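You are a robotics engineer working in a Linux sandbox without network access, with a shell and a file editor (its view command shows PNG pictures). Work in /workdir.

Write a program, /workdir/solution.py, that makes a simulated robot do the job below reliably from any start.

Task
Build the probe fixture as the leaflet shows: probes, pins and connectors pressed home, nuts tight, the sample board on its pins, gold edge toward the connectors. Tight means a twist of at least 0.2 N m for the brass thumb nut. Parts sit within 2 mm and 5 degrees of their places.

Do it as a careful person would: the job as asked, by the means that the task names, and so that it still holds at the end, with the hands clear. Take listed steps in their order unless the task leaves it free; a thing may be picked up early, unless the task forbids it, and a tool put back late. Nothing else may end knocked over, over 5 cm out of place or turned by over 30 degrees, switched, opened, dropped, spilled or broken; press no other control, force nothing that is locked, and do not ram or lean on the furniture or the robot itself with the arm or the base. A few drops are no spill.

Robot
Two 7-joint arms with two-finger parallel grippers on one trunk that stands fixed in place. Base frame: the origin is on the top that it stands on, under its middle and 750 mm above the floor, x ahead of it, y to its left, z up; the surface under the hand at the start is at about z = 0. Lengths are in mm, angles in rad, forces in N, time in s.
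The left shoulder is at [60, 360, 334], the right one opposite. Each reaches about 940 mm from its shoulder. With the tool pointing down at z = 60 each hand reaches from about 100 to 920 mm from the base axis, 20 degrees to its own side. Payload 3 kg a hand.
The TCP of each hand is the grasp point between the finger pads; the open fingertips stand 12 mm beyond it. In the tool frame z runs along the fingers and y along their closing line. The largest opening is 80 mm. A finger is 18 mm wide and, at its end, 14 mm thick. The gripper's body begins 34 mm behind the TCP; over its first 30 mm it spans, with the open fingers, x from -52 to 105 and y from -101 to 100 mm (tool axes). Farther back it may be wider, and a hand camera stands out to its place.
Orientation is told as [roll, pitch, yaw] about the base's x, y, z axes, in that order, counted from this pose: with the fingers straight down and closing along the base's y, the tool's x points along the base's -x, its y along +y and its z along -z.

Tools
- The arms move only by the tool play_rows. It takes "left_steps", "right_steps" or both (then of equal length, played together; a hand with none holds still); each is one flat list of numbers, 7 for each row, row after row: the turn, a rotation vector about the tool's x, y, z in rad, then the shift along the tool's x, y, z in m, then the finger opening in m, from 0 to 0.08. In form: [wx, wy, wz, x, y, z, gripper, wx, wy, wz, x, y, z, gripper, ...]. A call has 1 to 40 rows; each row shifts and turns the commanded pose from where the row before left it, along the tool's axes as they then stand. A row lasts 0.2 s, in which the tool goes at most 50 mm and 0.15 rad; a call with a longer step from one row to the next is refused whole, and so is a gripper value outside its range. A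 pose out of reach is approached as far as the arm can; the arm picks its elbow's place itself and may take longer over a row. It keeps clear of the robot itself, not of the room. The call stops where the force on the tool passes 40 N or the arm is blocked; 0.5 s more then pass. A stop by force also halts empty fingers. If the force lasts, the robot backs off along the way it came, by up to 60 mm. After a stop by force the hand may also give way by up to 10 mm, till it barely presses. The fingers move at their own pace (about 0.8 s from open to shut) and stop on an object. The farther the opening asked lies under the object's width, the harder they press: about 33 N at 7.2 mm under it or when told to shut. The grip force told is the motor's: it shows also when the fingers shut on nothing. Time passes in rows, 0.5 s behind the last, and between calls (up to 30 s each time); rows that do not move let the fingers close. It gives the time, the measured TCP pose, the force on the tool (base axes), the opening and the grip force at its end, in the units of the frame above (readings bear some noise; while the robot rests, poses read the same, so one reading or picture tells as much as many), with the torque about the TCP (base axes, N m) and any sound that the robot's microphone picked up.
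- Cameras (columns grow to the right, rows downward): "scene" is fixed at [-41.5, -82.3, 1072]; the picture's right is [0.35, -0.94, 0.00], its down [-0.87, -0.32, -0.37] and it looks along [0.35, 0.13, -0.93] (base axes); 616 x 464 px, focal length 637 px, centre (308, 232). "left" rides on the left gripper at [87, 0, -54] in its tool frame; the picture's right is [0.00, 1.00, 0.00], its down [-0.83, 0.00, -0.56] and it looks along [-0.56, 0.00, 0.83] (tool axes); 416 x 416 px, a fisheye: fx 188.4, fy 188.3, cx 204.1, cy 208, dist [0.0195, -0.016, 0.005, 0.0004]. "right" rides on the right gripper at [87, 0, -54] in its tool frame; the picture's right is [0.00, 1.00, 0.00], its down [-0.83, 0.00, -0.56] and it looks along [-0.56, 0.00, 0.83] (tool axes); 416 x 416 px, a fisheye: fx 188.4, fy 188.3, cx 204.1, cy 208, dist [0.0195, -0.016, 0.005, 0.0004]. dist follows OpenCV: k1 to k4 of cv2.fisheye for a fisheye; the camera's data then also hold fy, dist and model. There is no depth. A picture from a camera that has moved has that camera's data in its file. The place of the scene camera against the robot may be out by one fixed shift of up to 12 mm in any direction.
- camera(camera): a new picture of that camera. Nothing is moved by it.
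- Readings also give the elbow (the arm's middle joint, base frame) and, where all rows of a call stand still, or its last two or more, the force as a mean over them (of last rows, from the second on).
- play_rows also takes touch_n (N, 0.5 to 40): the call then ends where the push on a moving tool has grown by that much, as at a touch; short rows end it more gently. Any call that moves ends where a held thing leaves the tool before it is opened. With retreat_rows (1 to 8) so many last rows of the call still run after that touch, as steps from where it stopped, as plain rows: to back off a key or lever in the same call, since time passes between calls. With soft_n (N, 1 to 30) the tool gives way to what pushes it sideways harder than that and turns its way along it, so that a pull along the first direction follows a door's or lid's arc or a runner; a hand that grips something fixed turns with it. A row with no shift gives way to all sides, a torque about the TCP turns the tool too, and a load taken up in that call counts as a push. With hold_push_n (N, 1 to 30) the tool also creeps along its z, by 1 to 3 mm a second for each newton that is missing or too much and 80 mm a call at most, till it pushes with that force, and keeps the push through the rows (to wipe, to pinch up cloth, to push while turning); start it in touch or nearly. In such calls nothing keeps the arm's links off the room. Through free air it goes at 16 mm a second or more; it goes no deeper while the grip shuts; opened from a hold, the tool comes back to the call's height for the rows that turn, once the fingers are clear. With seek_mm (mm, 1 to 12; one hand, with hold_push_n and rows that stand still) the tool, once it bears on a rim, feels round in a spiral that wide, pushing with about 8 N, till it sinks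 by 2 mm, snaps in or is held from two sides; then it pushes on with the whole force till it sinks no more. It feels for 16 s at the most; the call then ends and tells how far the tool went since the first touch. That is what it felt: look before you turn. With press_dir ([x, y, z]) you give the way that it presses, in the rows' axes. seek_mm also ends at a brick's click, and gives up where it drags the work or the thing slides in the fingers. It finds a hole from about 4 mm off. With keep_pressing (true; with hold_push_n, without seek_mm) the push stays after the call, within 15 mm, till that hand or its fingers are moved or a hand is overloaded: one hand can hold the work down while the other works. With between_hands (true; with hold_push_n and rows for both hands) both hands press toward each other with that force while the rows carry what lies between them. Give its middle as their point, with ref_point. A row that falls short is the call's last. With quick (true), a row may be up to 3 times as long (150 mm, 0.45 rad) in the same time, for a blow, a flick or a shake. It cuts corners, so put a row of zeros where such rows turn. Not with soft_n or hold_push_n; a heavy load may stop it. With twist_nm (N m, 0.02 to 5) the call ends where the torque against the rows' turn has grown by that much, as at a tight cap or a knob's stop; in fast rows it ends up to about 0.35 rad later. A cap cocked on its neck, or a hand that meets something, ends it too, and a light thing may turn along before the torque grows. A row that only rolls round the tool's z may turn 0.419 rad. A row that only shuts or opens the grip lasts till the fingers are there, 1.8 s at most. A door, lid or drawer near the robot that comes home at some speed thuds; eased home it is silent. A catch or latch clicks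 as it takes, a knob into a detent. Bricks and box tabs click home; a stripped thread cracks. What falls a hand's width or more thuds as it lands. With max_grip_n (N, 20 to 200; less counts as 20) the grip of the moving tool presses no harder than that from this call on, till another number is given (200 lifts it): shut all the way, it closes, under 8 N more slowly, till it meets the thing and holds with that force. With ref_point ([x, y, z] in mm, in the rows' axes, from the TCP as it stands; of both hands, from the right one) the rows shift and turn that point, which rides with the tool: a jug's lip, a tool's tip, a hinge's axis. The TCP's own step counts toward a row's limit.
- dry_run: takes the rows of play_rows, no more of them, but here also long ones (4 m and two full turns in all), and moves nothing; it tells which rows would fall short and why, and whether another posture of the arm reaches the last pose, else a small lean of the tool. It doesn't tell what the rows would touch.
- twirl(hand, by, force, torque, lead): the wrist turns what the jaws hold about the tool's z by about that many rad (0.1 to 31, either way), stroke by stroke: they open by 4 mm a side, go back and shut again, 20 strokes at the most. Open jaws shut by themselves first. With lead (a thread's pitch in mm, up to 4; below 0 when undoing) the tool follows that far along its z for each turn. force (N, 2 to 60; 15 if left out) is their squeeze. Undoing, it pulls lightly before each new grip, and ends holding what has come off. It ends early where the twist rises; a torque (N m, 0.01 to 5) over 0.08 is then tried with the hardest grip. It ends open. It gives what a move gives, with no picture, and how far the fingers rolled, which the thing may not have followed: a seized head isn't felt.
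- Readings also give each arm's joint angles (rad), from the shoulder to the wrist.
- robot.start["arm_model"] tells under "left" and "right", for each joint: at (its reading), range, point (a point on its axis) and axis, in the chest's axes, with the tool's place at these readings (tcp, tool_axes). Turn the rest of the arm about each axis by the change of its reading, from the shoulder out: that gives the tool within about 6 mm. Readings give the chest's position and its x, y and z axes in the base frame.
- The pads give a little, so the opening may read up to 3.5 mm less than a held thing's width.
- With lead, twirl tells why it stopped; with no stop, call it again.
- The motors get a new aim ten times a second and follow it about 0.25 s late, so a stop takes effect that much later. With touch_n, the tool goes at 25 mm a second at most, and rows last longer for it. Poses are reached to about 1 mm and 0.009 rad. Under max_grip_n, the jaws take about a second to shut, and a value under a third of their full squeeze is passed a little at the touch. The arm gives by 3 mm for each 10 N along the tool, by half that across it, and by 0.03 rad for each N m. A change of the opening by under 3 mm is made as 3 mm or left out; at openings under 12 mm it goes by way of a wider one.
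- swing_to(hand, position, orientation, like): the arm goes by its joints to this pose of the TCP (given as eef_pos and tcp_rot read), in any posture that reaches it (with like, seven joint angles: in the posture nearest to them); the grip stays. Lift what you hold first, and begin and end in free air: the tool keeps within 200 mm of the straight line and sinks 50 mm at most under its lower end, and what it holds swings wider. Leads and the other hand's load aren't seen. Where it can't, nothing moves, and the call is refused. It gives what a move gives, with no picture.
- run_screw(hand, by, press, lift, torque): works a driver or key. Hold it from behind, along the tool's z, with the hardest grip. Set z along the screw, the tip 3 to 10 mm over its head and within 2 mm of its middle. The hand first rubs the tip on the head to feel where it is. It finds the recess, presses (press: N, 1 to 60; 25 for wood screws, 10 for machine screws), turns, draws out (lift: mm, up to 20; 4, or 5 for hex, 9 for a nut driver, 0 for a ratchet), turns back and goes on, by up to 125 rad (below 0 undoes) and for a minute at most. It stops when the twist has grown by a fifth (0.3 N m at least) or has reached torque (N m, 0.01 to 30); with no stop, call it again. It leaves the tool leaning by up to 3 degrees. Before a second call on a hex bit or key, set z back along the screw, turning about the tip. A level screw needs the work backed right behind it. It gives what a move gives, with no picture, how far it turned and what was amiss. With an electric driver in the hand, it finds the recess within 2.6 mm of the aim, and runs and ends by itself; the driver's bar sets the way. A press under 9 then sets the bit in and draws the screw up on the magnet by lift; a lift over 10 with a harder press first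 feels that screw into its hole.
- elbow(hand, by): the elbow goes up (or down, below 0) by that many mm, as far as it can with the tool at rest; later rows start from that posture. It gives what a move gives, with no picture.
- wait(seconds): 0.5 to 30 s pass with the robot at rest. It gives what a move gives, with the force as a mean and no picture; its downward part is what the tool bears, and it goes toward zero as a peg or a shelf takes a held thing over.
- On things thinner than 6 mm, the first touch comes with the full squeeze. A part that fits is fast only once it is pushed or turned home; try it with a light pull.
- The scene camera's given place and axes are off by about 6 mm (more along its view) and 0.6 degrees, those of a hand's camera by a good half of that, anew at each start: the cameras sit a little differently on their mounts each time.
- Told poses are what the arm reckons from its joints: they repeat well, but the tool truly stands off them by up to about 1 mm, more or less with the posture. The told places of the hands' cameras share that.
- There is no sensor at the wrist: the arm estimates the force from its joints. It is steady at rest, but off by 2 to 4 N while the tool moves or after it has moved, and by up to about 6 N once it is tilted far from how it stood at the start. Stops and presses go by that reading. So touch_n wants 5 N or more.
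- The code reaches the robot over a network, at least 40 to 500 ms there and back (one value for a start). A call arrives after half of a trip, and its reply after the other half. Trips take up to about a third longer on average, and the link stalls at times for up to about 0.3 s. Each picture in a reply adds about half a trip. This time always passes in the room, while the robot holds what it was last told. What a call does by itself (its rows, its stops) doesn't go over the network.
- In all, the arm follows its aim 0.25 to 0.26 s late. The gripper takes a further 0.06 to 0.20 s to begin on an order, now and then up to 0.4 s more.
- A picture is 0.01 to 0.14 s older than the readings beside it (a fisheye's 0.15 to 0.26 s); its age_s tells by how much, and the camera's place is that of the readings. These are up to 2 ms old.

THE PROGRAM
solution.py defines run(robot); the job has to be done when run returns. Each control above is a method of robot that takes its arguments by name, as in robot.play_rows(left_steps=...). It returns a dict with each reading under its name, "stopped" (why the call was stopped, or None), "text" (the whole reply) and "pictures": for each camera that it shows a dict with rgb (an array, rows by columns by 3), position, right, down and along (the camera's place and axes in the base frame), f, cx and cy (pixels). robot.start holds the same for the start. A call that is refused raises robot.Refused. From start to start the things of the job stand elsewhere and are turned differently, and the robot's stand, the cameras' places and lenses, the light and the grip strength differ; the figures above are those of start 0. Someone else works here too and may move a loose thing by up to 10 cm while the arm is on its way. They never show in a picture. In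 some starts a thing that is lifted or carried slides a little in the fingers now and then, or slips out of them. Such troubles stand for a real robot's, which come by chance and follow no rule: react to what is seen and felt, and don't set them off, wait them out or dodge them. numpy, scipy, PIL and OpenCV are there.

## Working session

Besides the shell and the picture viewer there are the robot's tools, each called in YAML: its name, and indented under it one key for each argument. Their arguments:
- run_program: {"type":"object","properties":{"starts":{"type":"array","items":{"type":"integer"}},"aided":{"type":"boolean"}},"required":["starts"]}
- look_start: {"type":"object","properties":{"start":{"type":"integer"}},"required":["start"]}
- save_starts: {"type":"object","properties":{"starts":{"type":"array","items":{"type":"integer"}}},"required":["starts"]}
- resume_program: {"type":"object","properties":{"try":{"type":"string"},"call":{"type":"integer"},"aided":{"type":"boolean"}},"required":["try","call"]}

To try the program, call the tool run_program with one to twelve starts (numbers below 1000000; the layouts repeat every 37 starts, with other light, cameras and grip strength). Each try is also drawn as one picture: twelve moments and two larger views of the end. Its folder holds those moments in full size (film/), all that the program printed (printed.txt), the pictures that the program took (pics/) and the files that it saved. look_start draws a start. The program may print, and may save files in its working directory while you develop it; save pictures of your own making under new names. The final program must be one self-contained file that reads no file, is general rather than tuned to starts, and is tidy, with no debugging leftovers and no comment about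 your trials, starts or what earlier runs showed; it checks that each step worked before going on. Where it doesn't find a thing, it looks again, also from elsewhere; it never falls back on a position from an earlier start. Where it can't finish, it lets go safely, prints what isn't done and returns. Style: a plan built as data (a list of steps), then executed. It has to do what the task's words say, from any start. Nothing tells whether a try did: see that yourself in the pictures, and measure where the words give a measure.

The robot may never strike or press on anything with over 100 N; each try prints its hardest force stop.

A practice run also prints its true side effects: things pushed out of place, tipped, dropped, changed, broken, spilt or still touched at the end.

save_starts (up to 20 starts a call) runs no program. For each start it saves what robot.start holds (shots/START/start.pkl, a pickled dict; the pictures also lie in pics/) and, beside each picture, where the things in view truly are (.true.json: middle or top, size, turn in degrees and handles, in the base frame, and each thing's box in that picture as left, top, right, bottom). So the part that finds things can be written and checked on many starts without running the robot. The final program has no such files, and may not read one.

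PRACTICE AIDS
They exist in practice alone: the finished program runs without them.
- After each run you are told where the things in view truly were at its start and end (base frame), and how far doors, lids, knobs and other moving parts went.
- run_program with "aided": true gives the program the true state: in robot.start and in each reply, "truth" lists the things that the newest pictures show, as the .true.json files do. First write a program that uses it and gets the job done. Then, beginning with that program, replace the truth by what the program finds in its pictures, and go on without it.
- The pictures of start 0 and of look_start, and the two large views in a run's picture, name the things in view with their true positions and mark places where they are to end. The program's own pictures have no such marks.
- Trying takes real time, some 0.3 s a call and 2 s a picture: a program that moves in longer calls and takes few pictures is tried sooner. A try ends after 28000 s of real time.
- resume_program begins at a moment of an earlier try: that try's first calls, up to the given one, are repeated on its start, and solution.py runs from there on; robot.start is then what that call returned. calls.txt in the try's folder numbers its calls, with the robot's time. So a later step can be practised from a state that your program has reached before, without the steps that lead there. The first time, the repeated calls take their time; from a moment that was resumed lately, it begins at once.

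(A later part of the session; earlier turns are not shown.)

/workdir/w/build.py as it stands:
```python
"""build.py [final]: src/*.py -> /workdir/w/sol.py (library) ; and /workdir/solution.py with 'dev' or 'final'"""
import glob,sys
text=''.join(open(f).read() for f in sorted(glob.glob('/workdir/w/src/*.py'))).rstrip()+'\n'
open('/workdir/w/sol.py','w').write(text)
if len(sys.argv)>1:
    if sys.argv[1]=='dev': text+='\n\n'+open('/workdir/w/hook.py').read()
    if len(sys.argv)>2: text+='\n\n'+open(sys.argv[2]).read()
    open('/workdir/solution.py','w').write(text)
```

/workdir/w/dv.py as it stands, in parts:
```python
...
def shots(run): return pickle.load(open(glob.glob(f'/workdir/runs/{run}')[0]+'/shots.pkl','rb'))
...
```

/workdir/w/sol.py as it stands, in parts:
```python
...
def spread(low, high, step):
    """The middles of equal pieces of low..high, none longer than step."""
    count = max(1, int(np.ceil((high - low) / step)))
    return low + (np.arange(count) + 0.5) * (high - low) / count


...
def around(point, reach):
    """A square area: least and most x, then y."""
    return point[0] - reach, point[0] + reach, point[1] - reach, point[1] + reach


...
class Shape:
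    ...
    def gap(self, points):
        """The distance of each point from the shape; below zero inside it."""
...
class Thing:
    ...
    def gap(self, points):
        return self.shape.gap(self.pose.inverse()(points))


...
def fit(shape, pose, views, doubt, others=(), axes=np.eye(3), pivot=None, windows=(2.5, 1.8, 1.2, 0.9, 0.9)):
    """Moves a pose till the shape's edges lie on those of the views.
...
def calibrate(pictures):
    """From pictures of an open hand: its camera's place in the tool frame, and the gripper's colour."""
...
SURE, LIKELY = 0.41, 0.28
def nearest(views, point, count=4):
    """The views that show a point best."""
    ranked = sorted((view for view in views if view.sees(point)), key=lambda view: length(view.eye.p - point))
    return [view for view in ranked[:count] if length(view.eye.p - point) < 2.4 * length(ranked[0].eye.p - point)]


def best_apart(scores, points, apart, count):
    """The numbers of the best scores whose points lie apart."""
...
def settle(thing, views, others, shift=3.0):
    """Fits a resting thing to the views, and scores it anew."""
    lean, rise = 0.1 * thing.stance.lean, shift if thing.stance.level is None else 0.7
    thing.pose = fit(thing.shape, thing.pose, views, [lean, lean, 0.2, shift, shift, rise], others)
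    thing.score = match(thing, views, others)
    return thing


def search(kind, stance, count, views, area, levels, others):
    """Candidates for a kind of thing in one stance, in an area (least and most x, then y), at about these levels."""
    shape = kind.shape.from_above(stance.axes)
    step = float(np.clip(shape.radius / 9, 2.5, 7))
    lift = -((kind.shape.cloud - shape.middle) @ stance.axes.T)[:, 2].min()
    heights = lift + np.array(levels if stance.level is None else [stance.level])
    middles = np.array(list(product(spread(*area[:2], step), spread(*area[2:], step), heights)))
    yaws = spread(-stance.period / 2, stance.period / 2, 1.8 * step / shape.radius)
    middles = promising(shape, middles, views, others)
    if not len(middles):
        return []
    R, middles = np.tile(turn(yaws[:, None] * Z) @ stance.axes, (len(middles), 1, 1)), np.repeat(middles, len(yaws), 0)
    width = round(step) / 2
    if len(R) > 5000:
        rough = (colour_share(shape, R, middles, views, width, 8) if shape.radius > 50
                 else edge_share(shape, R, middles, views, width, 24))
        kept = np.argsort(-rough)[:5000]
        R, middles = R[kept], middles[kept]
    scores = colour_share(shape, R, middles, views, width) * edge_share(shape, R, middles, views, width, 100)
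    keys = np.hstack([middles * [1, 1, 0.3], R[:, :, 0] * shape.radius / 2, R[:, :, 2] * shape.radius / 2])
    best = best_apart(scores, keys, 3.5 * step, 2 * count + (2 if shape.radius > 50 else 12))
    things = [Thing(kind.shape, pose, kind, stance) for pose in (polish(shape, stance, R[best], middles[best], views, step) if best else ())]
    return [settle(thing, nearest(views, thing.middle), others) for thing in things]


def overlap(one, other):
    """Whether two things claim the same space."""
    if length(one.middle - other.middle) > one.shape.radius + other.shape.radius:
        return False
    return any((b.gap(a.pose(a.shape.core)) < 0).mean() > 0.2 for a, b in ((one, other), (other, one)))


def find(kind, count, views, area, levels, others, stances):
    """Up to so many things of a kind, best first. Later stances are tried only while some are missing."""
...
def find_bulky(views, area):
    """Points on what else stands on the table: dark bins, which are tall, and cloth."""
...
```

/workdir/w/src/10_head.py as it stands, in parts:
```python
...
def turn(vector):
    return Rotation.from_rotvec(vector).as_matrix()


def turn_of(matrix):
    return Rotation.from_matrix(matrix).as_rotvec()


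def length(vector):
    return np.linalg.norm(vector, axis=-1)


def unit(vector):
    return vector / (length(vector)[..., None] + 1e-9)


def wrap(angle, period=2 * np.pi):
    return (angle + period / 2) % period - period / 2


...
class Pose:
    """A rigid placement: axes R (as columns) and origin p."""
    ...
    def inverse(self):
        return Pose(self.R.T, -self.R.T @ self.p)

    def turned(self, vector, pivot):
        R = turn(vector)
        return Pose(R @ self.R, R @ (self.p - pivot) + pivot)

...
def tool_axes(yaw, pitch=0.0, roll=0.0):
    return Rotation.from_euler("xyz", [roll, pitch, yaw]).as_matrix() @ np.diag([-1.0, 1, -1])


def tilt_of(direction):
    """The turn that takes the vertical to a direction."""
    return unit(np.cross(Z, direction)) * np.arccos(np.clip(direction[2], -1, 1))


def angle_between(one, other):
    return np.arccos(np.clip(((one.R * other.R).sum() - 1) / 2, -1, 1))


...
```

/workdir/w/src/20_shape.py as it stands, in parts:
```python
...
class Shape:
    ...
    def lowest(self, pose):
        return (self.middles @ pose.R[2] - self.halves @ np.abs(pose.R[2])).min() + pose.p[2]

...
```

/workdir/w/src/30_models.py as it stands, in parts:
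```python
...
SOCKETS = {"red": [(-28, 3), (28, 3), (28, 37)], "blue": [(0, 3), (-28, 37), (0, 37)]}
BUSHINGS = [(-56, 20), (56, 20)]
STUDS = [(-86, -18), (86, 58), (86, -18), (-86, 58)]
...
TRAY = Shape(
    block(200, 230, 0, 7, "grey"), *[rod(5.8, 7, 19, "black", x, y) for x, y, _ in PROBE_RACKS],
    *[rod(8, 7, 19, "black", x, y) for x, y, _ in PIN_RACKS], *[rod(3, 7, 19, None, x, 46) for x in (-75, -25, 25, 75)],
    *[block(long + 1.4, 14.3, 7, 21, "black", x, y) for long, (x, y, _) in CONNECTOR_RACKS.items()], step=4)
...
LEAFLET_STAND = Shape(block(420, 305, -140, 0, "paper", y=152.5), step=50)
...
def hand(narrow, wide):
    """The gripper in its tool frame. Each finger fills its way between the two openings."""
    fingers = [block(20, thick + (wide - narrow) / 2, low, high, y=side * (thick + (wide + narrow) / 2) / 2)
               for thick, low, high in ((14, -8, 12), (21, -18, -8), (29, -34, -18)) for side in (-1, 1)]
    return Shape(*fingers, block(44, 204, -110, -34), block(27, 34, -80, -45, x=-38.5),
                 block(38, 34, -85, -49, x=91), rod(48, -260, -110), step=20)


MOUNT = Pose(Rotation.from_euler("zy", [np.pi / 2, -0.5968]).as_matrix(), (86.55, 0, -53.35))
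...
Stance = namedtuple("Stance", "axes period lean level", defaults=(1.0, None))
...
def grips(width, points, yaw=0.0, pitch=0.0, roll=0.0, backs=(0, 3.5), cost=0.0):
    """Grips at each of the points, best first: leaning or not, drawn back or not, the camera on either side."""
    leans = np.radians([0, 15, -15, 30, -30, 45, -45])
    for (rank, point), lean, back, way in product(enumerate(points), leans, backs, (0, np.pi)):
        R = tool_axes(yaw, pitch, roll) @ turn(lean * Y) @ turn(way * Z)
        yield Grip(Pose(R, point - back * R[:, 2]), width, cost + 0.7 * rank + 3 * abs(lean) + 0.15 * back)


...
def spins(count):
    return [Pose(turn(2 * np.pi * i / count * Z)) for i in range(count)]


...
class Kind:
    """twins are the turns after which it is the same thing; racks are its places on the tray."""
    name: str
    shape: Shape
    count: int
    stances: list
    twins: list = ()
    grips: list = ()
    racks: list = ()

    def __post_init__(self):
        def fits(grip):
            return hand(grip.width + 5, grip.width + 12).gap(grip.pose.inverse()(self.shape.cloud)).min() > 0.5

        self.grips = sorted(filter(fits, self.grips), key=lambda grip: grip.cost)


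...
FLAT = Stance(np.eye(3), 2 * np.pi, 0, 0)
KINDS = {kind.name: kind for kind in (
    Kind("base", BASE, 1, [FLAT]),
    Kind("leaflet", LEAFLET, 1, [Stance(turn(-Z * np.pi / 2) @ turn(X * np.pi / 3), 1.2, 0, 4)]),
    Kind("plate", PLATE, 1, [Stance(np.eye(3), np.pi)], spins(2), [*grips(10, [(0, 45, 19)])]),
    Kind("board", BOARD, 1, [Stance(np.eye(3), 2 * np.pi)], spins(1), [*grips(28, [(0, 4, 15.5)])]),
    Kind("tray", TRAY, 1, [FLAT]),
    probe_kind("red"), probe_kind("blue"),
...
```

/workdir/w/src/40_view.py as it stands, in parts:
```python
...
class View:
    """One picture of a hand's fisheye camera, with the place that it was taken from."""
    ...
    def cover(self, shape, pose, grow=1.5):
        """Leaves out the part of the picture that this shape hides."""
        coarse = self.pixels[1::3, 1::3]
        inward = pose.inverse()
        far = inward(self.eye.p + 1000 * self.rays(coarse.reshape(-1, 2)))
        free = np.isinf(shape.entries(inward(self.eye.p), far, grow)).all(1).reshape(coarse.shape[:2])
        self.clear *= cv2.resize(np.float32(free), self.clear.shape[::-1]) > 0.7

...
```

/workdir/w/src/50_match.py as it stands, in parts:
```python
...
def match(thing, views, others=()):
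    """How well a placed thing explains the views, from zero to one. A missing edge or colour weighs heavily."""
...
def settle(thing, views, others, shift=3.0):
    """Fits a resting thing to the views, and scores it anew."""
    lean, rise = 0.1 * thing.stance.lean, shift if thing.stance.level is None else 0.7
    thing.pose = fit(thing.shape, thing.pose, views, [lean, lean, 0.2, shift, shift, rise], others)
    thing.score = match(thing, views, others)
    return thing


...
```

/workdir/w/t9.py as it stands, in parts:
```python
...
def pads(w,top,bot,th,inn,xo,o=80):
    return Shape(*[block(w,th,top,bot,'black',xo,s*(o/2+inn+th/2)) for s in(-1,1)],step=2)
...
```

```bash
cd /workdir/w; cat > ed.py <<'E'
def sub(f,a,b):
    f='/workdir/w/src/'+f if '/' not in f else f
    s=open(f).read(); assert s.count(a)==1,(f,a,s.count(a)); open(f,'w').write(s.replace(a,b))
E
python3 - <<'E'
from ed import sub
sub('30_models.py','''    """twins are the turns after which it is the same thing; racks are its places on the tray."""''',
'''    """twins: the turns that leave it as it was; racks: its places on the tray; shown: the share of it that shows."""''')
sub('30_models.py',"    racks: list = ()\n","    racks: list = ()\n    shown: float = 1.0\n")
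sub('30_models.py','Kind("tray", TRAY, 1, [FLAT])','Kind("tray", TRAY, 1, [FLAT], shown=0.45)')
sub('30_models.py','1.2, 0, 4)]),','1.2, 0, 4)], shown=0.8),')
sub('50_match.py',"    thing.score = match(thing, views, others)\n","    thing.score = match(thing, views, others) / thing.kind.shown\n")
E
cat > src/60_arm.py <<'E'
# ---------------------------------------------------------------- the arms

CARRY = 160


class Mishap(Exception):
    """Something went otherwise than planned; the step can be tried again."""


class Arm:
    """One arm: where it is and where it is told to be, what it holds, and its camera."""

    def __init__(self, robot, side):
        self.robot, self.side, self.sign = robot, side, 1 if side == "left" else -1
        self.shoulder = np.add(robot.start["arm_model"][side]["point"][0], robot.start["chest position"])
        self.rest = Pose(tool_axes(0), self.shoulder + [320, 240 * self.sign, 6])
        self.read(robot.start)
        self.aim, self.opening = self.pose, 80
        self.mount, self.white = MOUNT, None
        self.held, self.grip = None, None
        self.shunned = []

    def read(self, reply):
        roll, pitch, yaw = reply[f"{self.side}_tcp_rot"]
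        self.pose = Pose(tool_axes(yaw, pitch, roll), reply[f"{self.side}_eef_pos"])
        self.gap = reply[f"{self.side}_opening"]

    def bearing(self, pose):
        """The tool's tilt, its yaw without the tilt, and how far that yaw is from the middle of the wrist's range."""
        tilt = tilt_of(-pose.R[:, 2])
        x, y, _ = pose.p - self.shoulder
        middle = np.arctan2(y, x) - self.sign * np.pi / 4
        twist = wrap(Pose(turn(-tilt) @ pose.R).yaw + np.pi - middle)
        return tilt, middle + twist, twist

    def strain(self, pose):
        """How hard it is to come down to a pose: near zero at ease, large at a limit of the joints."""
        tilt, _, twist = self.bearing(pose)
        down = pose.R[:, 2]
        wrists = pose.p + np.linspace(0, max(0, CARRY - pose.p[2]), 4)[:, None] * Z - 207 * down - self.shoulder
        spans = np.hypot(wrists @ down, length(np.cross(wrists, down)) - 88)
        excess = [(215 - spans.min()) / 14, (spans.max() - 675) / 12, (abs(twist) - 2.1) / 0.2]
        failed = sum(np.exp(-(length(pose.p - other.p) / 25) ** 2 - (angle_between(pose, other) / 0.4) ** 2)
                     for other in self.shunned)
        return np.exp(np.minimum(excess, 9)).sum() + 10 * failed + 0.1 * abs(twist)

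    def route(self, target, height):
        """Poses that lead up, across and over the target, around the shoulder and within the wrist's range."""
        ends = []
        for pose in (self.aim, target):
            tilt, yaw, _ = self.bearing(pose)
            ends.append([*pose.p[:2] - self.shoulder[:2], max(pose.p[2], height), yaw, *tilt])
        ends = np.array(ends)
        change, nearest_end = ends[1] - ends[0], min(330, *length(ends[:, :2]))
        count = int(max(length(change[:3]) / 44, (abs(change[3]) + length(change[4:])) / 0.14)) + 2
        poses = []
        for x, y, z, yaw, *tilt in np.linspace(*ends, count):
            flat = np.array([x, y]) * max(1, nearest_end / np.hypot(x, y))
            poses.append(Pose(turn(tilt) @ tool_axes(yaw), [*flat + self.shoulder[:2], z]))
        return [poses[0], *poses, poses[-1]]

    def rows(self, poses, step, swing):
        """Rows that lead through the poses, none longer than step and swing."""
        rows = []
        for start, end in zip([self.aim, *poses], poses):
            vector, shift = turn_of(start.R.T @ end.R), start.R.T @ (end.p - start.p)
            count = int(max(length(shift) / step, length(vector) / swing)) + 1
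            rows += [[*vector / count, *turn(-vector * i / count) @ shift / count / 1000, self.opening / 1000]
                     for i in range(count)]
        return np.array(rows)

    def steps(self, rows):
        return {f"{self.side}_steps": rows.ravel().tolist()}

    def reaches(self, poses):
        rows = self.rows(poses[:-1][::1 + len(poses) // 12] + poses[-1:], 200, 1.5)
        return "fall short" not in self.robot.dry_run(**self.steps(rows))["text"]

    def play(self, poses, step=46, swing=0.145, **options):
        """Leads the tool through the poses. Tells whether one of the options stopped it, and what was heard."""
        rows = self.rows(poses, step, swing)
        for part in np.array_split(rows, (len(rows) + 39) // 40):
            reply = self.robot.play_rows(**self.steps(part), **options)
            self.read(reply)
            short = "out of reach" in reply["text"]
            if reply["stopped"] or short:
                break
        if reply["stopped"] or short or "hold_push_n" in options:
            self.aim = self.pose
        else:
            drift = 0.3 * turn_of(self.pose.R @ poses[-1].R.T), 0.3 * (self.pose.p - poses[-1].p)
            self.aim = poses[-1].turned(drift[0], poses[-1].p) + drift[1] * (self.held is None or not options)
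        if self.held:
            self.held.pose = self.pose @ self.grip.pose.inverse()
            if self.gap < self.grip.width / 2:
                thing, self.held = self.held, None
                thing.score = 0
                raise Mishap(f"the {thing.kind.name} slipped out of the fingers")
        if short or (reply["stopped"] and not options):
            self.shunned.append(poses[-1])
            raise Mishap(f"the {self.side} arm didn't get there: {reply['stopped'] or 'out of reach'}")
        return bool(reply["stopped"]), reply["text"]

    def go(self, target, **options):
        return self.play([target, target], **options)

    def open(self, opening):
        self.opening, self.held = min(80, opening), None
        self.play([self.aim])

    def shut(self):
        self.opening = 0
        self.play([self.aim])

    def press(self, force, **options):
        """Pushes straight down with this force."""
        return self.play([self.aim] * 5, hold_push_n=force, press_dir=(-self.aim.R[2]).tolist(), **options)

    def shoot(self):
        return self.robot.camera(camera=self.side)["pictures"][self.side], self.pose, round(self.gap)

    def view(self, picture, pose, gap):
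        view = View(picture, pose @ self.mount, self.white)
        view.cover(hand(gap, gap), pose, grow=0.5)
        return view

    def look(self):
        return self.view(*self.shoot())


E
cat > src/70_plan.py <<'E'
# ---------------------------------------------------------------- choosing grips

TOO_HARD = 25
FIXED = "base", "tray"

# One way to have a part in hand: the part's pose, and by how much the fingers open around it.
Hold = namedtuple("Hold", "cost arm grip pose play")


class Surroundings:
    """What stands near a place, as points, to tell how cramped the hand would be there."""

    def __init__(self, place, things, bulky):
        groups = [(thing.pose(thing.shape.cloud), 1.3 if thing.kind.name in FIXED else 3.0, thing) for thing in things
                  if length(thing.middle - place) < thing.shape.radius + 300] + [(bulky, 8.0, None)]
        groups = [(points[(length((points - place)[:, :2]) < 260) & (points[:, 2] > place[2] - 70)], *rest)
                  for points, *rest in groups]
        self.points = np.vstack([points for points, _, _ in groups])
        self.owners = np.repeat(np.arange(len(groups)), [len(points) for points, _, _ in groups])
        self.margins, self.things = np.array([group[1] for group in groups]), [group[2] for group in groups]

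    def costs(self, shape, tool):
        """For each neighbour, a cost that grows as the hand comes near it."""
        points = tool.inverse()(self.points)
        depth, across = points[:, 2], length(points[:, :2])
        near = (depth < 25) & (across < np.where(depth < -20, 135, 75))
        gaps = np.full(len(self.things), 100.0)
        np.minimum.at(gaps, self.owners[near], shape.gap(points[near]))
        costs = 4 * np.exp(-gaps / self.margins)
        costs[-1] = min(costs[-1], 10)
        return costs

    def cramp(self, shape, tool):
        return self.costs(shape, tool).sum() + np.exp(min(9, -shape.lowest(tool) / 0.7))


def tilt_cost(tool):
    return 3 * max(0, 1 + tool.R[2, 2]) ** 0.5 + (TOO_HARD if tool.R[2, 2] > -0.6 else 0)


def holds(arms, grip, poses, surroundings, plays):
    """For each arm that can, the cheapest way to have a part in this grip at one of the poses."""
    best = {}
    for pose in poses:
        tool = pose @ grip.pose
        if tilt_cost(tool) > TOO_HARD:
            continue
        costs = {arm: arm.strain(tool) + tilt_cost(tool) for arm in arms}
        for rank, play in enumerate(plays):
            hopeful = [arm for arm in arms if costs[arm] + rank < (best[arm].cost if arm in best else TOO_HARD)]
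            cramp = hopeful and surroundings.cramp(hand(grip.width, grip.width + play), tool)
            for arm in hopeful:
                if costs[arm] + rank + cramp < (best[arm].cost if arm in best else TOO_HARD):
                    best[arm] = Hold(costs[arm] + rank + cramp, arm, grip, pose, play)
    return list(best.values())


def meeting(giver, given, taker, taken, twins):
    """Where two arms can hold one part in these grips: the cost, the giver's pose, and the part's twin for the taker."""
    best = TOO_HARD, None, None
    giving, taking = hand(given.width, given.width + 7), hand(taken.width, taken.width + 10)
    for twin in twins:
        other = given.pose.inverse() @ twin @ taken.pose
        if giving.gap(other(taking.cloud[:400])).min() < 0.5 or giving.gap(other(taking.cloud[400:])).min() < 3:
            continue
        toward = unit(Z - other.R[:, 2]) * -giver.sign
        side = unit(np.cross(toward, X if abs(toward[0]) < 0.9 else Y))
        for swing, roll in product((0, 0.5, -0.5), np.arange(12) * np.pi / 6):
            R = turn(swing * Z) @ turn(roll * Y) @ np.array([side, toward, np.cross(side, toward)])
            tool = Pose(R, (350, 0, 260))
            cost = sum(arm.strain(pose) + 2 * (1 + pose.R[2, 2]) ** 2 for arm, pose in ((giver, tool), (taker, tool @ other)))
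            best = min(best, (cost + abs(swing), tool, twin), key=lambda choice: choice[0])
    return best


# How a part gets to its seat: straight, through the other hand (with place and tool), or by way of a free spot.
Way = namedtuple("Way", "cost thing pick place tool twin", defaults=(None, None, None))


def best_way(arms, thing, seat, at_thing, at_seat, bound):
    """The cheapest way to bring a thing to the seat, if one costs less than the bound."""
    kind, best, picks, places = thing.kind, Way(bound, None, None), [], []
    here, there = ([pose @ twin for twin in kind.twins] for pose in (thing.pose, seat))
    for grip in kind.grips:
        if grip.cost + 1 > best.cost:
            break
        taken, put = holds(arms, grip, here, at_thing, (13, 7)), holds(arms, grip, there, at_seat, (7,))
        picks, places = picks + taken, places + put
        for pick, place in product(taken, put):
            if pick.arm is place.arm and grip.cost + pick.cost + place.cost < best.cost:
                best = Way(grip.cost + pick.cost + place.cost, thing, pick, place)
    pairs = [(4 + pick.cost + pick.grip.cost + place.cost + place.grip.cost, pick, place)
             for pick, place in product(picks, places) if pick.arm is not place.arm and kind.shape.radius < 50]
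    for cost, pick, place in sorted(pairs, key=lambda pair: pair[0])[:1500]:
        if cost + 1 > best.cost:
            break
        extra, tool, twin = meeting(pick.arm, pick.grip, place.arm, place.grip, kind.twins[::1 + len(kind.twins) // 24 * 3 - len(kind.twins) // 48 * 1])
        if tool and cost + extra < best.cost:
            best = Way(cost + extra, thing, pick, place, tool, twin)
    for pick in picks:
        if 15 + pick.cost + pick.grip.cost < best.cost:
            best = Way(15 + pick.cost + pick.grip.cost, thing, pick)
    return best


E
```

```text
(no output)
```

```bash
cd /workdir/w; df -h /workdir | tail -1; head -12 ../runs/015_start0/calls.txt | cut -c1-150; ls ../runs/014_start9/pics | head -12; head -12 ../runs/014_start9/calls.txt | cut -c1-100; python3 - <<'E'
from ed import sub
sub('70_plan.py',"kind.twins[::1 + len(kind.twins) // 24 * 3 - len(kind.twins) // 48 * 1])","kind.twins[::3] if kind.round else kind.twins)")
sub('30_models.py',"        self.grips = sorted(filter(fits","        self.round = self.shape.solids[0].round\n        self.grips = sorted(filter(fits")
sub('50_match.py','''def search(kind, stance''','''def straighten(thing):
    """Lays a thing that is nearly level quite level. A round one is turned so that its y axis is level."""
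    pose, axis = thing.pose, thing.pose.R[:, 2]
    if thing.kind.round and abs(axis[2]) < 0.999:
        level = unit(np.cross(Z, axis))
        pose = Pose(np.array([np.cross(level, axis), level, axis]).T, pose.p)
    tilt = min((tilt_of(way) for way in (*pose.R.T, *-pose.R.T) if way[2] > 0.5), key=length)
    thing.pose = pose.turned(-tilt, thing.middle) if length(tilt) * thing.shape.radius < 1.6 else pose
    return thing


def search(kind, stance''')
E
cat > src/80_bench.py <<'E'
# ---------------------------------------------------------------- keeping track of the table

TABLE = 70, 540, -540, 660
LARGE = "base", "leaflet", "plate", "board", "tray"


class Unfinished(Exception):
    """The job can't be finished."""


class Bench:
    """The arms and what is known of the things before them. A thing with a score of zero is lost."""

    def __init__(self, robot):
        self.arms = [Arm(robot, "right"), Arm(robot, "left")]
        self.things, self.bulky = [], np.zeros((0, 3))

    def known(self, name=None, but=None):
        return [t for t in self.things if t.score > 0 and t is not but and name in (None, t.kind.name)]

    @property
    def base(self):
        return self.known("base")[0]

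    def surroundings(self, place, but=None):
        carried = [arm.held for arm in self.arms]
        return Surroundings(place, [thing for thing in self.known(but=but) if thing not in carried], self.bulky)

    def path(self, arm, target, lowest=CARRY):
        """The lowest route to the target that keeps the hand and its load off the leaflet."""
        points = hand(80, 80).cloud[::12]
        if arm.held:
            points = np.vstack([points, arm.grip.pose.inverse()(arm.held.shape.cloud[::5])])
        for height in (lowest, lowest + 60, lowest + 140):
            route = arm.route(target, height)
            if all(leaflet.gap(pose(points)).min() > 15 for leaflet in self.known("leaflet") for pose in route):
                break
        return [*route, target, target]

    def park(self, arm, lowest=CARRY):
        if length(arm.aim.p - arm.rest.p) > 10:
            arm.play(self.path(arm, arm.rest, lowest))

    def try_travel(self, arm, target, beyond=(), alone=True):
        """Takes the arm to the target, if it reaches that and the poses beyond it."""
        for other in self.arms:
            if alone and other is not arm:
                self.park(other)
        path = self.path(arm, target)
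        if not arm.reaches([*path, *beyond]):
            arm.shunned.append([target, *beyond][-1])
            return False
        arm.play(path)
        return True

    def travel(self, arm, target, beyond=(), alone=True):
        if not self.try_travel(arm, target, beyond, alone):
            raise Mishap(f"the {arm.side} arm doesn't reach the place in that posture")

    def look_at(self, point, earlier=()):
        """A close view of a point, from a side that the earlier views leave out."""
        near, options = self.surroundings(point + 60 * Z), []
        for yaw, pitch, far in product(np.arange(12) * np.pi / 6, (0, 0.35), (90, 130, 180)):
            R = tool_axes(yaw, pitch)
            pose = Pose(R, point - R @ [58 - 0.53 * far, 0, far])
            cost = far / 30 + pitch + near.cramp(hand(80, 80), pose + -20 * Z) + TOO_HARD * (pose.p[2] < 92)
            cost += sum(5 * np.exp(-length(pose(MOUNT.p) - view.eye.p) / 50) for view in earlier)
            for arm in self.arms:
                effort = length(pose.p - arm.aim.p) / 300 + 0.5 * abs(arm.bearing(pose)[1] - arm.bearing(arm.aim)[1])
                options.append((cost + effort + arm.strain(pose) + 100 * bool(arm.held), arm, pose))
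        for _, arm, pose in sorted(options, key=lambda option: option[0])[:8]:
            arm.opening = 0 if arm.held else 80
            if self.try_travel(arm, pose):
                return arm.look()
        raise Mishap("no hand reaches a place to look from")

    def sweep(self, shift=0):
        """Views of the whole table, taken with the free hands."""
        views = []
        for arm in [arm for arm in self.arms if not arm.held]:
            shots, arm.opening = [], 80
            for i, y in enumerate(np.arange(590, 140, -110) if arm.sign > 0 else np.arange(-510, 160, 110)):
                if self.try_travel(arm, Pose(tool_axes(0, 0.2), (315 + 90 * ((i + shift) % 2), y, CARRY))):
                    shots.append(arm.shoot())
            if arm.white is None:
                arm.mount, arm.white = calibrate([picture for picture, _, _ in shots])
            views += [arm.view(*shot) for shot in shots]
        return views

    def missing(self, kind):
        return kind.count - len(self.known(kind.name))

    def note(self, thing):
        if thing.kind.name == "leaflet":
            thing.shape = LEAFLET_STAND
        self.things.append(straighten(thing))

    def locate(self, kinds, views, area, levels):
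        """Notes the missing things of these kinds that the views show: first those that are easy to tell."""
        for kind, tray in product(kinds, self.known("tray")):
            for place in kind.racks:
                thing = Thing(kind.shape, tray.pose @ Pose(p=place), kind, Stance(np.eye(3), 0, 0, place[2]))
                if self.missing(kind) and not any(overlap(thing, other) for other in self.known()):
                    if settle(thing, nearest(views, thing.middle), self.known(), 1.0).score > 0.33:
                        self.note(thing)
        for easy, kind in product((True, False), kinds):
            stances = kind.stances[:1] if easy else kind.stances
            where = (400, 640, -400, 400) if kind.name == "leaflet" else area
            for thing in find(kind, self.missing(kind), views, where, levels, self.known(), stances):
                if thing.score < SURE and not easy:
                    thing = self.look_closer(thing, views)
                if thing and (thing.score >= SURE or not easy):
                    self.note(thing)

    def look_closer(self, thing, views):
        """The doubtful thing as closer views show it, if they do."""
        if thing.kind.name == "leaflet":
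            return thing
        for _ in range(2):
            views.append(self.look_at(thing.middle, views))
        level = thing.shape.lowest(thing.pose)
        found = find(thing.kind, 1, views, around(thing.middle, 25), [level], self.known(), thing.kind.stances)
        return found[0] if found else None

    def hunt(self, kind, place):
        """Looks for one more thing of a kind, near a place and then ever farther from it."""
        place, views, missing = np.array([*place[:2], 20]), [], self.missing(kind)
        levels = (12, 45, 80) if kind.name in LARGE else (4, 37, 70)[:2 + any(t.seat for t in self.known("plate"))]
        for reach, ring, count in ((50, 0, 2), (170, 90, 4), (330, 220, 6), (1200, 0, 0)):
            for angle in np.arange(count) * 2 * np.pi / max(1, count):
                spot = place + ring * np.array([np.cos(angle), np.sin(angle), 0])
                views.append(self.look_at(np.clip(spot, (130, -480, 0), (460, 600, 50)), views))
            views += [] if count else self.sweep(1)
            area = np.clip(around(place, reach), np.repeat(TABLE[::2], 2), np.repeat(TABLE[1::2], 2))
            self.locate([kind], views, area, levels)
            if self.missing(kind) < missing:
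                return
        raise Unfinished(f"the {kind.name} wasn't found")

    def survey(self):
        for arm in self.arms:
            self.park(arm, lowest=340)
        views = self.sweep()
        self.bulky = find_bulky(views, (90, 620, -700, 800))
        self.locate([KINDS[name] for name in LARGE], views, TABLE, [17])
        area = TABLE
        for tray in self.known("tray"):
            area = np.clip(around(tray.middle, 260), (70, 70, -700, -700), (540, 540, 700, 700))
            for x, y in ((-55, 10), (-55, 90), (55, 90), (55, 10)):
                views.append(self.look_at(tray.pose((x, y, 15)), views))
        self.locate([kind for kind in KINDS.values() if kind.name not in LARGE], views, area, [5])

    def find_lost(self):
        """Looks again for whatever is no longer where it was thought to be."""
        for thing in [thing for thing in self.things if thing.score == 0]:
            self.hunt(thing.kind, thing.middle)
            self.things.remove(thing)
        if not self.known("base"):
            self.hunt(KINDS["base"], np.array([300, 100, 0]))
        self.move_base(self.base.pose)

    def move_base(self, pose):
        self.base.pose = pose
        for thing in self.things:
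            if thing.seat:
                thing.pose = pose @ thing.seat

    def check_base(self, view):
        """Fits the base to a new view."""
        base, others = self.base, self.known(but=self.base)
        self.move_base(fit(base.shape, base.pose, [view], [0.002, 0.002, 0.02, 2, 2, 0.4], others))
        self.move_base(Pose(turn(base.pose.yaw * Z), base.pose.p * [1, 1, 0]) if False else base.pose)
        if match(base, [view], others) < 0.2:
            base.score = 0
            raise Mishap("the base isn't where it was")


E
cat > src/85_job.py <<'E'
# ---------------------------------------------------------------- the skills

THREAD_PITCH = 1.5


class Job(Bench):
    """What the robot does with the parts. Each skill checks its result and raises Mishap if it is amiss."""

    def creep(self, arm, target, step=10):
        """Goes on to the target till something is touched twice. Tells how far it stays short, and what was heard."""
        heard = ""
        for _ in range(2):
            touched, text = arm.go(target, step=step, touch_n=6)
            heard += text
            if not touched or length(arm.pose.p - target.p) < 2:
                break
        return length(arm.pose.p - target.p) * touched, heard

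    def grasp(self, arm, thing, grip, play, giver=None):
        """Checks the thing's place from close by, goes in and shuts the fingers on it."""
        tool = thing.pose @ grip.pose
        back = -55 * tool.R[:, 2]
        arm.opening = grip.width + play
        self.travel(arm, tool + back, [tool], alone=not giver)
        view, others = arm.look(), self.known(but=thing)
        if giver:
            others = [Thing(hand(round(giver.gap), round(giver.gap)), giver.pose)]
        doubt = [0.01, 0.01, 0.01, 1.5, 1.5, 1.5] if giver else [0.01, 0.01, 0.1, 3, 3, 0.5]
        thing.pose = fit(thing.shape, thing.pose, [view], doubt, others)
        if not giver and match(thing, [view], others) < 0.45 * min(thing.score, 0.5):
            thing.score = 0
            raise Mishap(f"the {thing.kind.name} isn't where it was")
        target = thing.pose @ grip.pose
        arm.go(target + back * 0.6)
        short, _ = self.creep(arm, target)
        if short < 4:
            arm.shut()
        if short >= 4 or not -3.5 < arm.gap - grip.width < 2.5:
            arm.shunned.append(tool)
            arm.open(grip.width + play)
            arm.go(arm.aim + back, step=15)
            thing.score *= bool(giver)
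            raise Mishap(f"the fingers didn't get hold of the {thing.kind.name}")
        arm.held, arm.grip = thing, grip._replace(pose=grip.pose @ Pose(p=-short * Z))

    def check_hold(self, arm, view):
        """Fits the held part to a new view, since it may have slid or turned between the pads."""
        thing, tool, tried = arm.held, arm.pose, []
        for slide, lean in ((0, 0), (3, 0), (6, 0), (9, 0), (-3, 0), (0, 1e-3), (0, 0.15), (0, -0.15), (4, 0.15), (4, -0.15)):
            doubt = [0.015 * bool(lean), 0.1 * bool(lean), 0.015 * bool(lean), 1.2, 0.4, 1.5]
            start = thing.pose.turned(lean * tool.R[:, 1], tool.p) + -slide * Z
            pose = fit(thing.shape, start, [view], doubt, axes=tool.R, pivot=tool.p)
            tried.append((match(Thing(thing.shape, pose), [view]) - 0.003 * abs(slide) - 0.03 * bool(lean), pose))
        score, pose = max(tried, key=lambda trial: trial[0])
        if score > 0.15:
            thing.pose, arm.grip = pose, arm.grip._replace(pose=pose.inverse() @ tool)
        return score > 0.15

    def release(self, arm):
        arm.open(max(arm.gap + 7, 18))
        arm.go(arm.aim + 50 * Z, step=20)

    def hand_over(self, way):
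        giver, taker, thing = way.pick.arm, way.place.arm, way.thing
        self.travel(giver, way.tool)
        self.check_hold(giver, giver.look())
        thing.pose = thing.pose @ way.twin
        giver.grip = giver.grip._replace(pose=way.twin.inverse() @ giver.grip.pose)
        self.grasp(taker, thing, way.place.grip, 10, giver)
        giver.open(giver.gap + 7)
        giver.go(giver.aim + -70 * giver.aim.R[:, 2], step=15)
        return taker

    def set_down(self, arm):
        """Lays the held part on a free spot of the table."""
        thing, grip, options = arm.held, arm.grip, []
        taken = np.vstack([self.bulky, *[other.pose(other.shape.cloud[::4]) for other in self.known(but=thing)]])
        spots = np.array(list(product(spread(130, 440, 25), spread(-420, 520, 25))))
        room = np.array([length(taken[:, :2] - spot).min() for spot in spots]) - thing.shape.radius
        merit = np.minimum(room, 70) - 0.04 * length(spots - arm.pose.p[:2]) - 0.1 * np.abs(spots[:, 1])
        level = thing.pose.turned(-tilt_of(-arm.pose.R[:, 2]), thing.middle)
        level = min((level, thing.pose), key=lambda pose: thing.shape.middle @ pose.R[2] + pose.p[2] - thing.shape.lowest(pose))
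        for i in best_apart(merit - merit.min(), spots, 60, 6):
            poses = [Pose(spin.R @ level.R, [*spots[i], 0] - spin.R @ level.R @ thing.shape.middle) for spin in spins(12)]
            poses = [pose + -min(pose(thing.shape.cloud)[:, 2].min(), hand(20, 20).lowest(pose @ grip.pose) - 1) * Z for pose in poses]
            for hold in holds([arm], grip, poses, self.surroundings(poses[0].p, thing), (7,)):
                options.append((hold.cost - 0.2 * merit[i], hold.pose @ grip.pose))
        for _, tool in sorted(options, key=lambda option: option[0]):
            if self.try_travel(arm, tool + 25 * Z, [tool]):
                self.creep(arm, tool + -2 * Z, step=3)
                self.release(arm)
                thing.score = 0
                return
        raise Unfinished(f"there is no free spot for the {thing.kind.name}")

    def fetch(self, step):
        """Takes a part of the step's kind in a grip that suits its seat. Tells which arm has it, if one has."""
        kind, seat = KINDS[step.part], self.base.pose @ step.seat
        if all(thing.seat for thing in self.known(step.part)):
            self.hunt(kind, (self.known("tray") + [self.base])[0].middle)
        way, at_seat = Way(2 * TOO_HARD, None, None), self.surroundings(seat.p + 20 * Z)
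        for thing in [thing for thing in self.known(step.part) if not thing.seat]:
            way = min(way, best_way(self.arms, thing, seat, self.surroundings(thing.middle, thing), at_seat, way.cost),
                      key=lambda way: way.cost)
        if not way.thing:
            raise Unfinished(f"the fingers find no room around the {step.part}")
        arm, way.thing.pose = way.pick.arm, way.pick.pose
        self.grasp(arm, way.thing, way.pick.grip, way.pick.play)
        arm.go(arm.aim + 30 * Z, step=10)
        if not way.place:
            self.set_down(arm)
            raise Mishap(f"the {step.part} was laid where it can be gripped better")
        return self.hand_over(way) if way.tool else arm

    def insert(self, arm, step):
        """Brings the held part over its seat and puts it on. Tells whether it went home."""
        thing, seat = arm.held, self.base.pose @ step.seat
        twins = [seat @ twin for twin in thing.kind.twins]
        options = holds([arm], arm.grip, twins, self.surroundings(seat.p + 20 * Z), (7,))
        if not options:
            return False
        seat = self.base.pose.inverse() @ options[0].pose

        def over(height):
            return self.base.pose @ (seat + height * Z) @ arm.grip.pose

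        def align():
            view = arm.look()
            held = self.check_hold(arm, view)
            self.check_base(view)
            return held

        self.travel(arm, over(CARRY - over(0).p[2]), [over(0)])
        align()
        for seek in (3, 4, 6):
            arm.go(over(step.entry + 9), step=30)
            if not align():
                return False
            arm.go(over(step.entry + 3))
            _, heard = arm.go(over(step.rest - 0.5), step=step.pace, touch_n=6)
            if "snap" in heard:
                arm.press(step.push)
            elif step.snaps or step.rest or arm.pose.p[2] - over(0).p[2] > 1.5:
                heard += arm.press(step.push, seek_mm=seek)[1]
            off = arm.pose.p - over(step.rest).p
            if "snap" in heard if step.snaps else off[2] < 2 and length(off[:2]) < 3.5:
                thing.seat = seat + step.rest * Z
                return True
            arm.go(arm.aim + (step.entry + 5 - off[2]) * Z, step=8)
        return False

    def check_seat(self, arm, thing):
        """Checks in a picture, and if that leaves a doubt in two more, that the part sits where it should."""
        views = [arm.look()]
        for _ in range(3):
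            self.check_base(views[-1])
            seen = [Thing(thing.shape, fit(thing.shape, thing.pose + rise * Z, views, [0.01, 0.01, 0.02, 0.5, 0.5, 2],
                                           self.known(but=thing))) for rise in (0, 3.5, 7)]
            score, off = max((match(one, views, self.known(but=thing)), length(one.middle - thing.middle)) for one in seen)
            if score > 0.2 and off < 2:
                return
            views.append(self.look_at(thing.middle, views))
        thing.score, thing.seat = 0, None
        raise Mishap(f"the {thing.kind.name} doesn't sit on its seat")

    def mount(self, step):
        arm = next((arm for arm in self.arms if arm.held), None) or self.fetch(step)
        thing = arm.held
        if not self.insert(arm, step):
            self.set_down(arm)
            raise Mishap(f"the {step.part} didn't go home")
        if step.rest:
            self.stroke(arm, self.free_turn(arm, thing, arm.aim))
        self.release(arm)
        self.check_seat(arm, thing)

    def free_turn(self, arm, nut, tool, most=3.2):
        """How far the tool can turn the nut from this pose on."""
        near, shape = self.surroundings(nut.middle, nut), hand(25, 35)
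        for angle in np.arange(0, most + 0.1, 0.2):
            pose = tool.turned(-angle * Z, nut.pose.p)
            if arm.strain(pose) + near.cramp(shape, pose) > 4:
                return max(0, angle - 0.2)
        return most

    def stroke(self, arm, angle, lead=THREAD_PITCH, **options):
        """Turns the tool clockwise about the nut, sinking with the thread. Tells whether the twist stopped it."""
        start, axis = arm.aim, (arm.aim @ arm.grip.pose.inverse()).p
        upright = start.R[2, 2] < -0.999
        count = int(abs(angle) / (0.4 if upright else 0.14)) + 1
        poses = [start.turned(-a * Z, axis) + -a * lead / (2 * np.pi) * Z for a in np.linspace(0, angle, count + 1)]
        return arm.play([*poses, poses[-1]], **{"swing": 0.41 if upright else 0.145, **options})[0]

    def tighten(self, step):
        """Runs the nut down its stud, stroke by stroke, till the twist shows that it is tight."""
        nut = min(self.known("nut"), key=lambda nut: length(nut.pose.p - self.base.pose(step.seat.p)))
        grip, options = nut.kind.grips[0], []
        for arm, spin in product(self.arms, nut.kind.twins):
            tool = Pose(spin.R, nut.pose.p) @ grip.pose
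            angle = self.free_turn(arm, nut, tool)
            twist = arm.bearing(tool)[2] - angle / 2
            options.append((abs(twist) / 3 - angle + length(arm.aim.p - tool.p) / 1000, arm, tool.R, angle))
        _, arm, R, angle = min(options, key=lambda option: option[0])
        if angle < 0.6:
            raise Unfinished("the hand has no room to turn the nut")

        def start():
            return Pose(R, nut.pose(grip.pose.p))

        arm.opening = 35
        self.travel(arm, start() + 30 * Z, [start()])
        self.check_base(arm.look())
        if self.creep(arm, start())[0] > 3:
            self.release(arm)
            raise Mishap("the fingers didn't get down to the nut")
        arm.grip, tight, turned = grip, False, 0
        while not tight and turned < 70:
            arm.shut()
            if abs(arm.gap - grip.width) > 2.5:
                break
            stopped = self.stroke(arm, angle, THREAD_PITCH * (nut.seat.p[2] > step.seat.p[2]), twist_nm=0.3)
            done = arm.bearing(start())[1] - arm.bearing(arm.pose)[1]
            turned += max(done, 0.5)
            nut.seat = Pose(p=np.maximum(step.seat.p, nut.seat.p - done * THREAD_PITCH / (2 * np.pi) * Z))
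            self.move_base(self.base.pose)
            self.turn_back(arm, start())
            if stopped or turned > 42:
                arm.shut()
                tight = self.stroke(arm, 0.6, 0, swing=0.1, twist_nm=0.23)
                self.stroke(arm, 0.3 * tight, 0)
                if not tight:
                    self.turn_back(arm, start())
        arm.open(35)
        arm.go(arm.aim + 45 * Z, step=20)
        if not tight:
            raise Mishap("the nut doesn't get tight")
        nut.seat = step.seat
        self.check_seat(arm, nut)

    def turn_back(self, arm, start):
        arm.opening = 35
        angle = arm.bearing(start)[1] - arm.bearing(arm.aim)[1]
        turns = np.linspace(angle, 0, int(abs(angle) / 0.39) + 2)[1:]
        arm.play([arm.aim, *[start.turned(-a * Z, start.p) for a in turns], start], swing=0.41)

    def do(self, step):
        for _ in range(8):
            try:
                if self.things:
                    self.find_lost()
                return step.skill(self, step) if step.part else step.skill(self)
            except Mishap as mishap:
                print(f"{step.name}: {mishap}.")
        raise Unfinished("it failed again and again")

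    def clear_away(self):
        """Lays down whatever is still held and takes both hands away."""
        for arm in self.arms:
            try:
                if arm.held:
                    self.set_down(arm)
                self.park(arm)
            except (Mishap, Unfinished) as trouble:
                print(f"While clearing away: {trouble}.")


E
cat > src/90_plan.py <<'E'
# ---------------------------------------------------------------- the plan

# seat: where the part's foot ends, in the base's frame; entry: how far above that it first meets the fixture;
# push: the force to seat it (N); snaps: whether it must be heard to go home; rest: how high it stays till it is
# turned; pace: the length of a row while it feels its way down.
Step = namedtuple("Step", "name skill part seat entry push snaps rest pace", defaults=(None, None, 0, 0, False, 0, 4))


def mount(part, x, y, level, **how):
    return Step(f"put the {part} at ({x}, {y})", Job.mount, part, Pose(p=(x, y, level)), **how)


PLAN = [
    Step("find the parts", Job.survey),
    *[mount(f"{colour} probe", x, y, 36, entry=10, push=18, snaps=True)
      for colour, places in SOCKETS.items() for x, y in places],
    *[mount("pin", x, y, 36, entry=10, push=26, snaps=True) for x, y in BUSHINGS],
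    mount("grey connector", -45, -66, 37, entry=9, push=26, snaps=True),
    mount("green connector", 45, -66, 37, entry=9, push=26, snaps=True),
    *[mount("spacer", x, y, 35, entry=44, push=8) for x, y in STUDS],
    mount("plate", 0, 20, 64, entry=30, push=10),
    *[step for x, y in STUDS for step in (
        mount("nut", x, y, 69, entry=10, push=6, rest=7.5, pace=1),
        Step(f"tighten the nut at ({x}, {y})", Job.tighten, "nut", Pose(p=(x, y, 69))))],
    mount("board", 0, 20, 83, entry=11, push=6, pace=2),
]


def run(robot):
    job, left = Job(robot), list(PLAN)
    try:
        while left:
            job.do(left[0])
            left.pop(0)
    except (Unfinished, robot.Refused) as reason:
        print(f"Stopped, because {reason}. Not done: {'; '.join(step.name for step in left)}.")
    job.clear_away()
    if not left:
        print("The fixture is built.")
E
python3 - <<'E'
from ed import sub
sub('80_bench.py','''        self.move_base(fit(base.shape, base.pose, [view], [0.002, 0.002, 0.02, 2, 2, 0.4], others))
        self.move_base(Pose(turn(base.pose.yaw * Z), base.pose.p * [1, 1, 0]) if False else base.pose)
''','''        level = Pose(turn(base.pose.yaw * Z), base.pose.p * [1, 1, 0])
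        self.move_base(fit(base.shape, level, [view], [0, 0, 0.02, 2, 2, 0.4], others))
''')
E
python3 build.py; python3 -c "
import time; t=time.time()
import sol; print(time.time()-t)"
```

```text
/dev/vda        252G  2.0G   80G   3% /
1 1.7 s play_rows
2 4.9 s play_rows
3 5.2 s dry_run
4 5.5 s dry_run
5 5.8 s dry_run
6 6.1 s dry_run
7 6.4 s dry_run
8 7.7 s wait
000_left.json
000_left.png
000_right.json
000_right.png
000_scene.json
000_scene.png
008_left.json
008_left.png
010_left.json
010_left.png
015_right.json
015_right.png
1 1.1 s play_rows
2 2.5 s play_rows
3 5.6 s play_rows
4 9.3 s play_rows
5 12.4 s play_rows
6 12.8 s camera
7 16.8 s play_rows
8 17.2 s camera
9 19.9 s play_rows
10 22.2 s play_rows
11 23.7 s play_rows
12 24.1 s camera
0.8280258178710938
```

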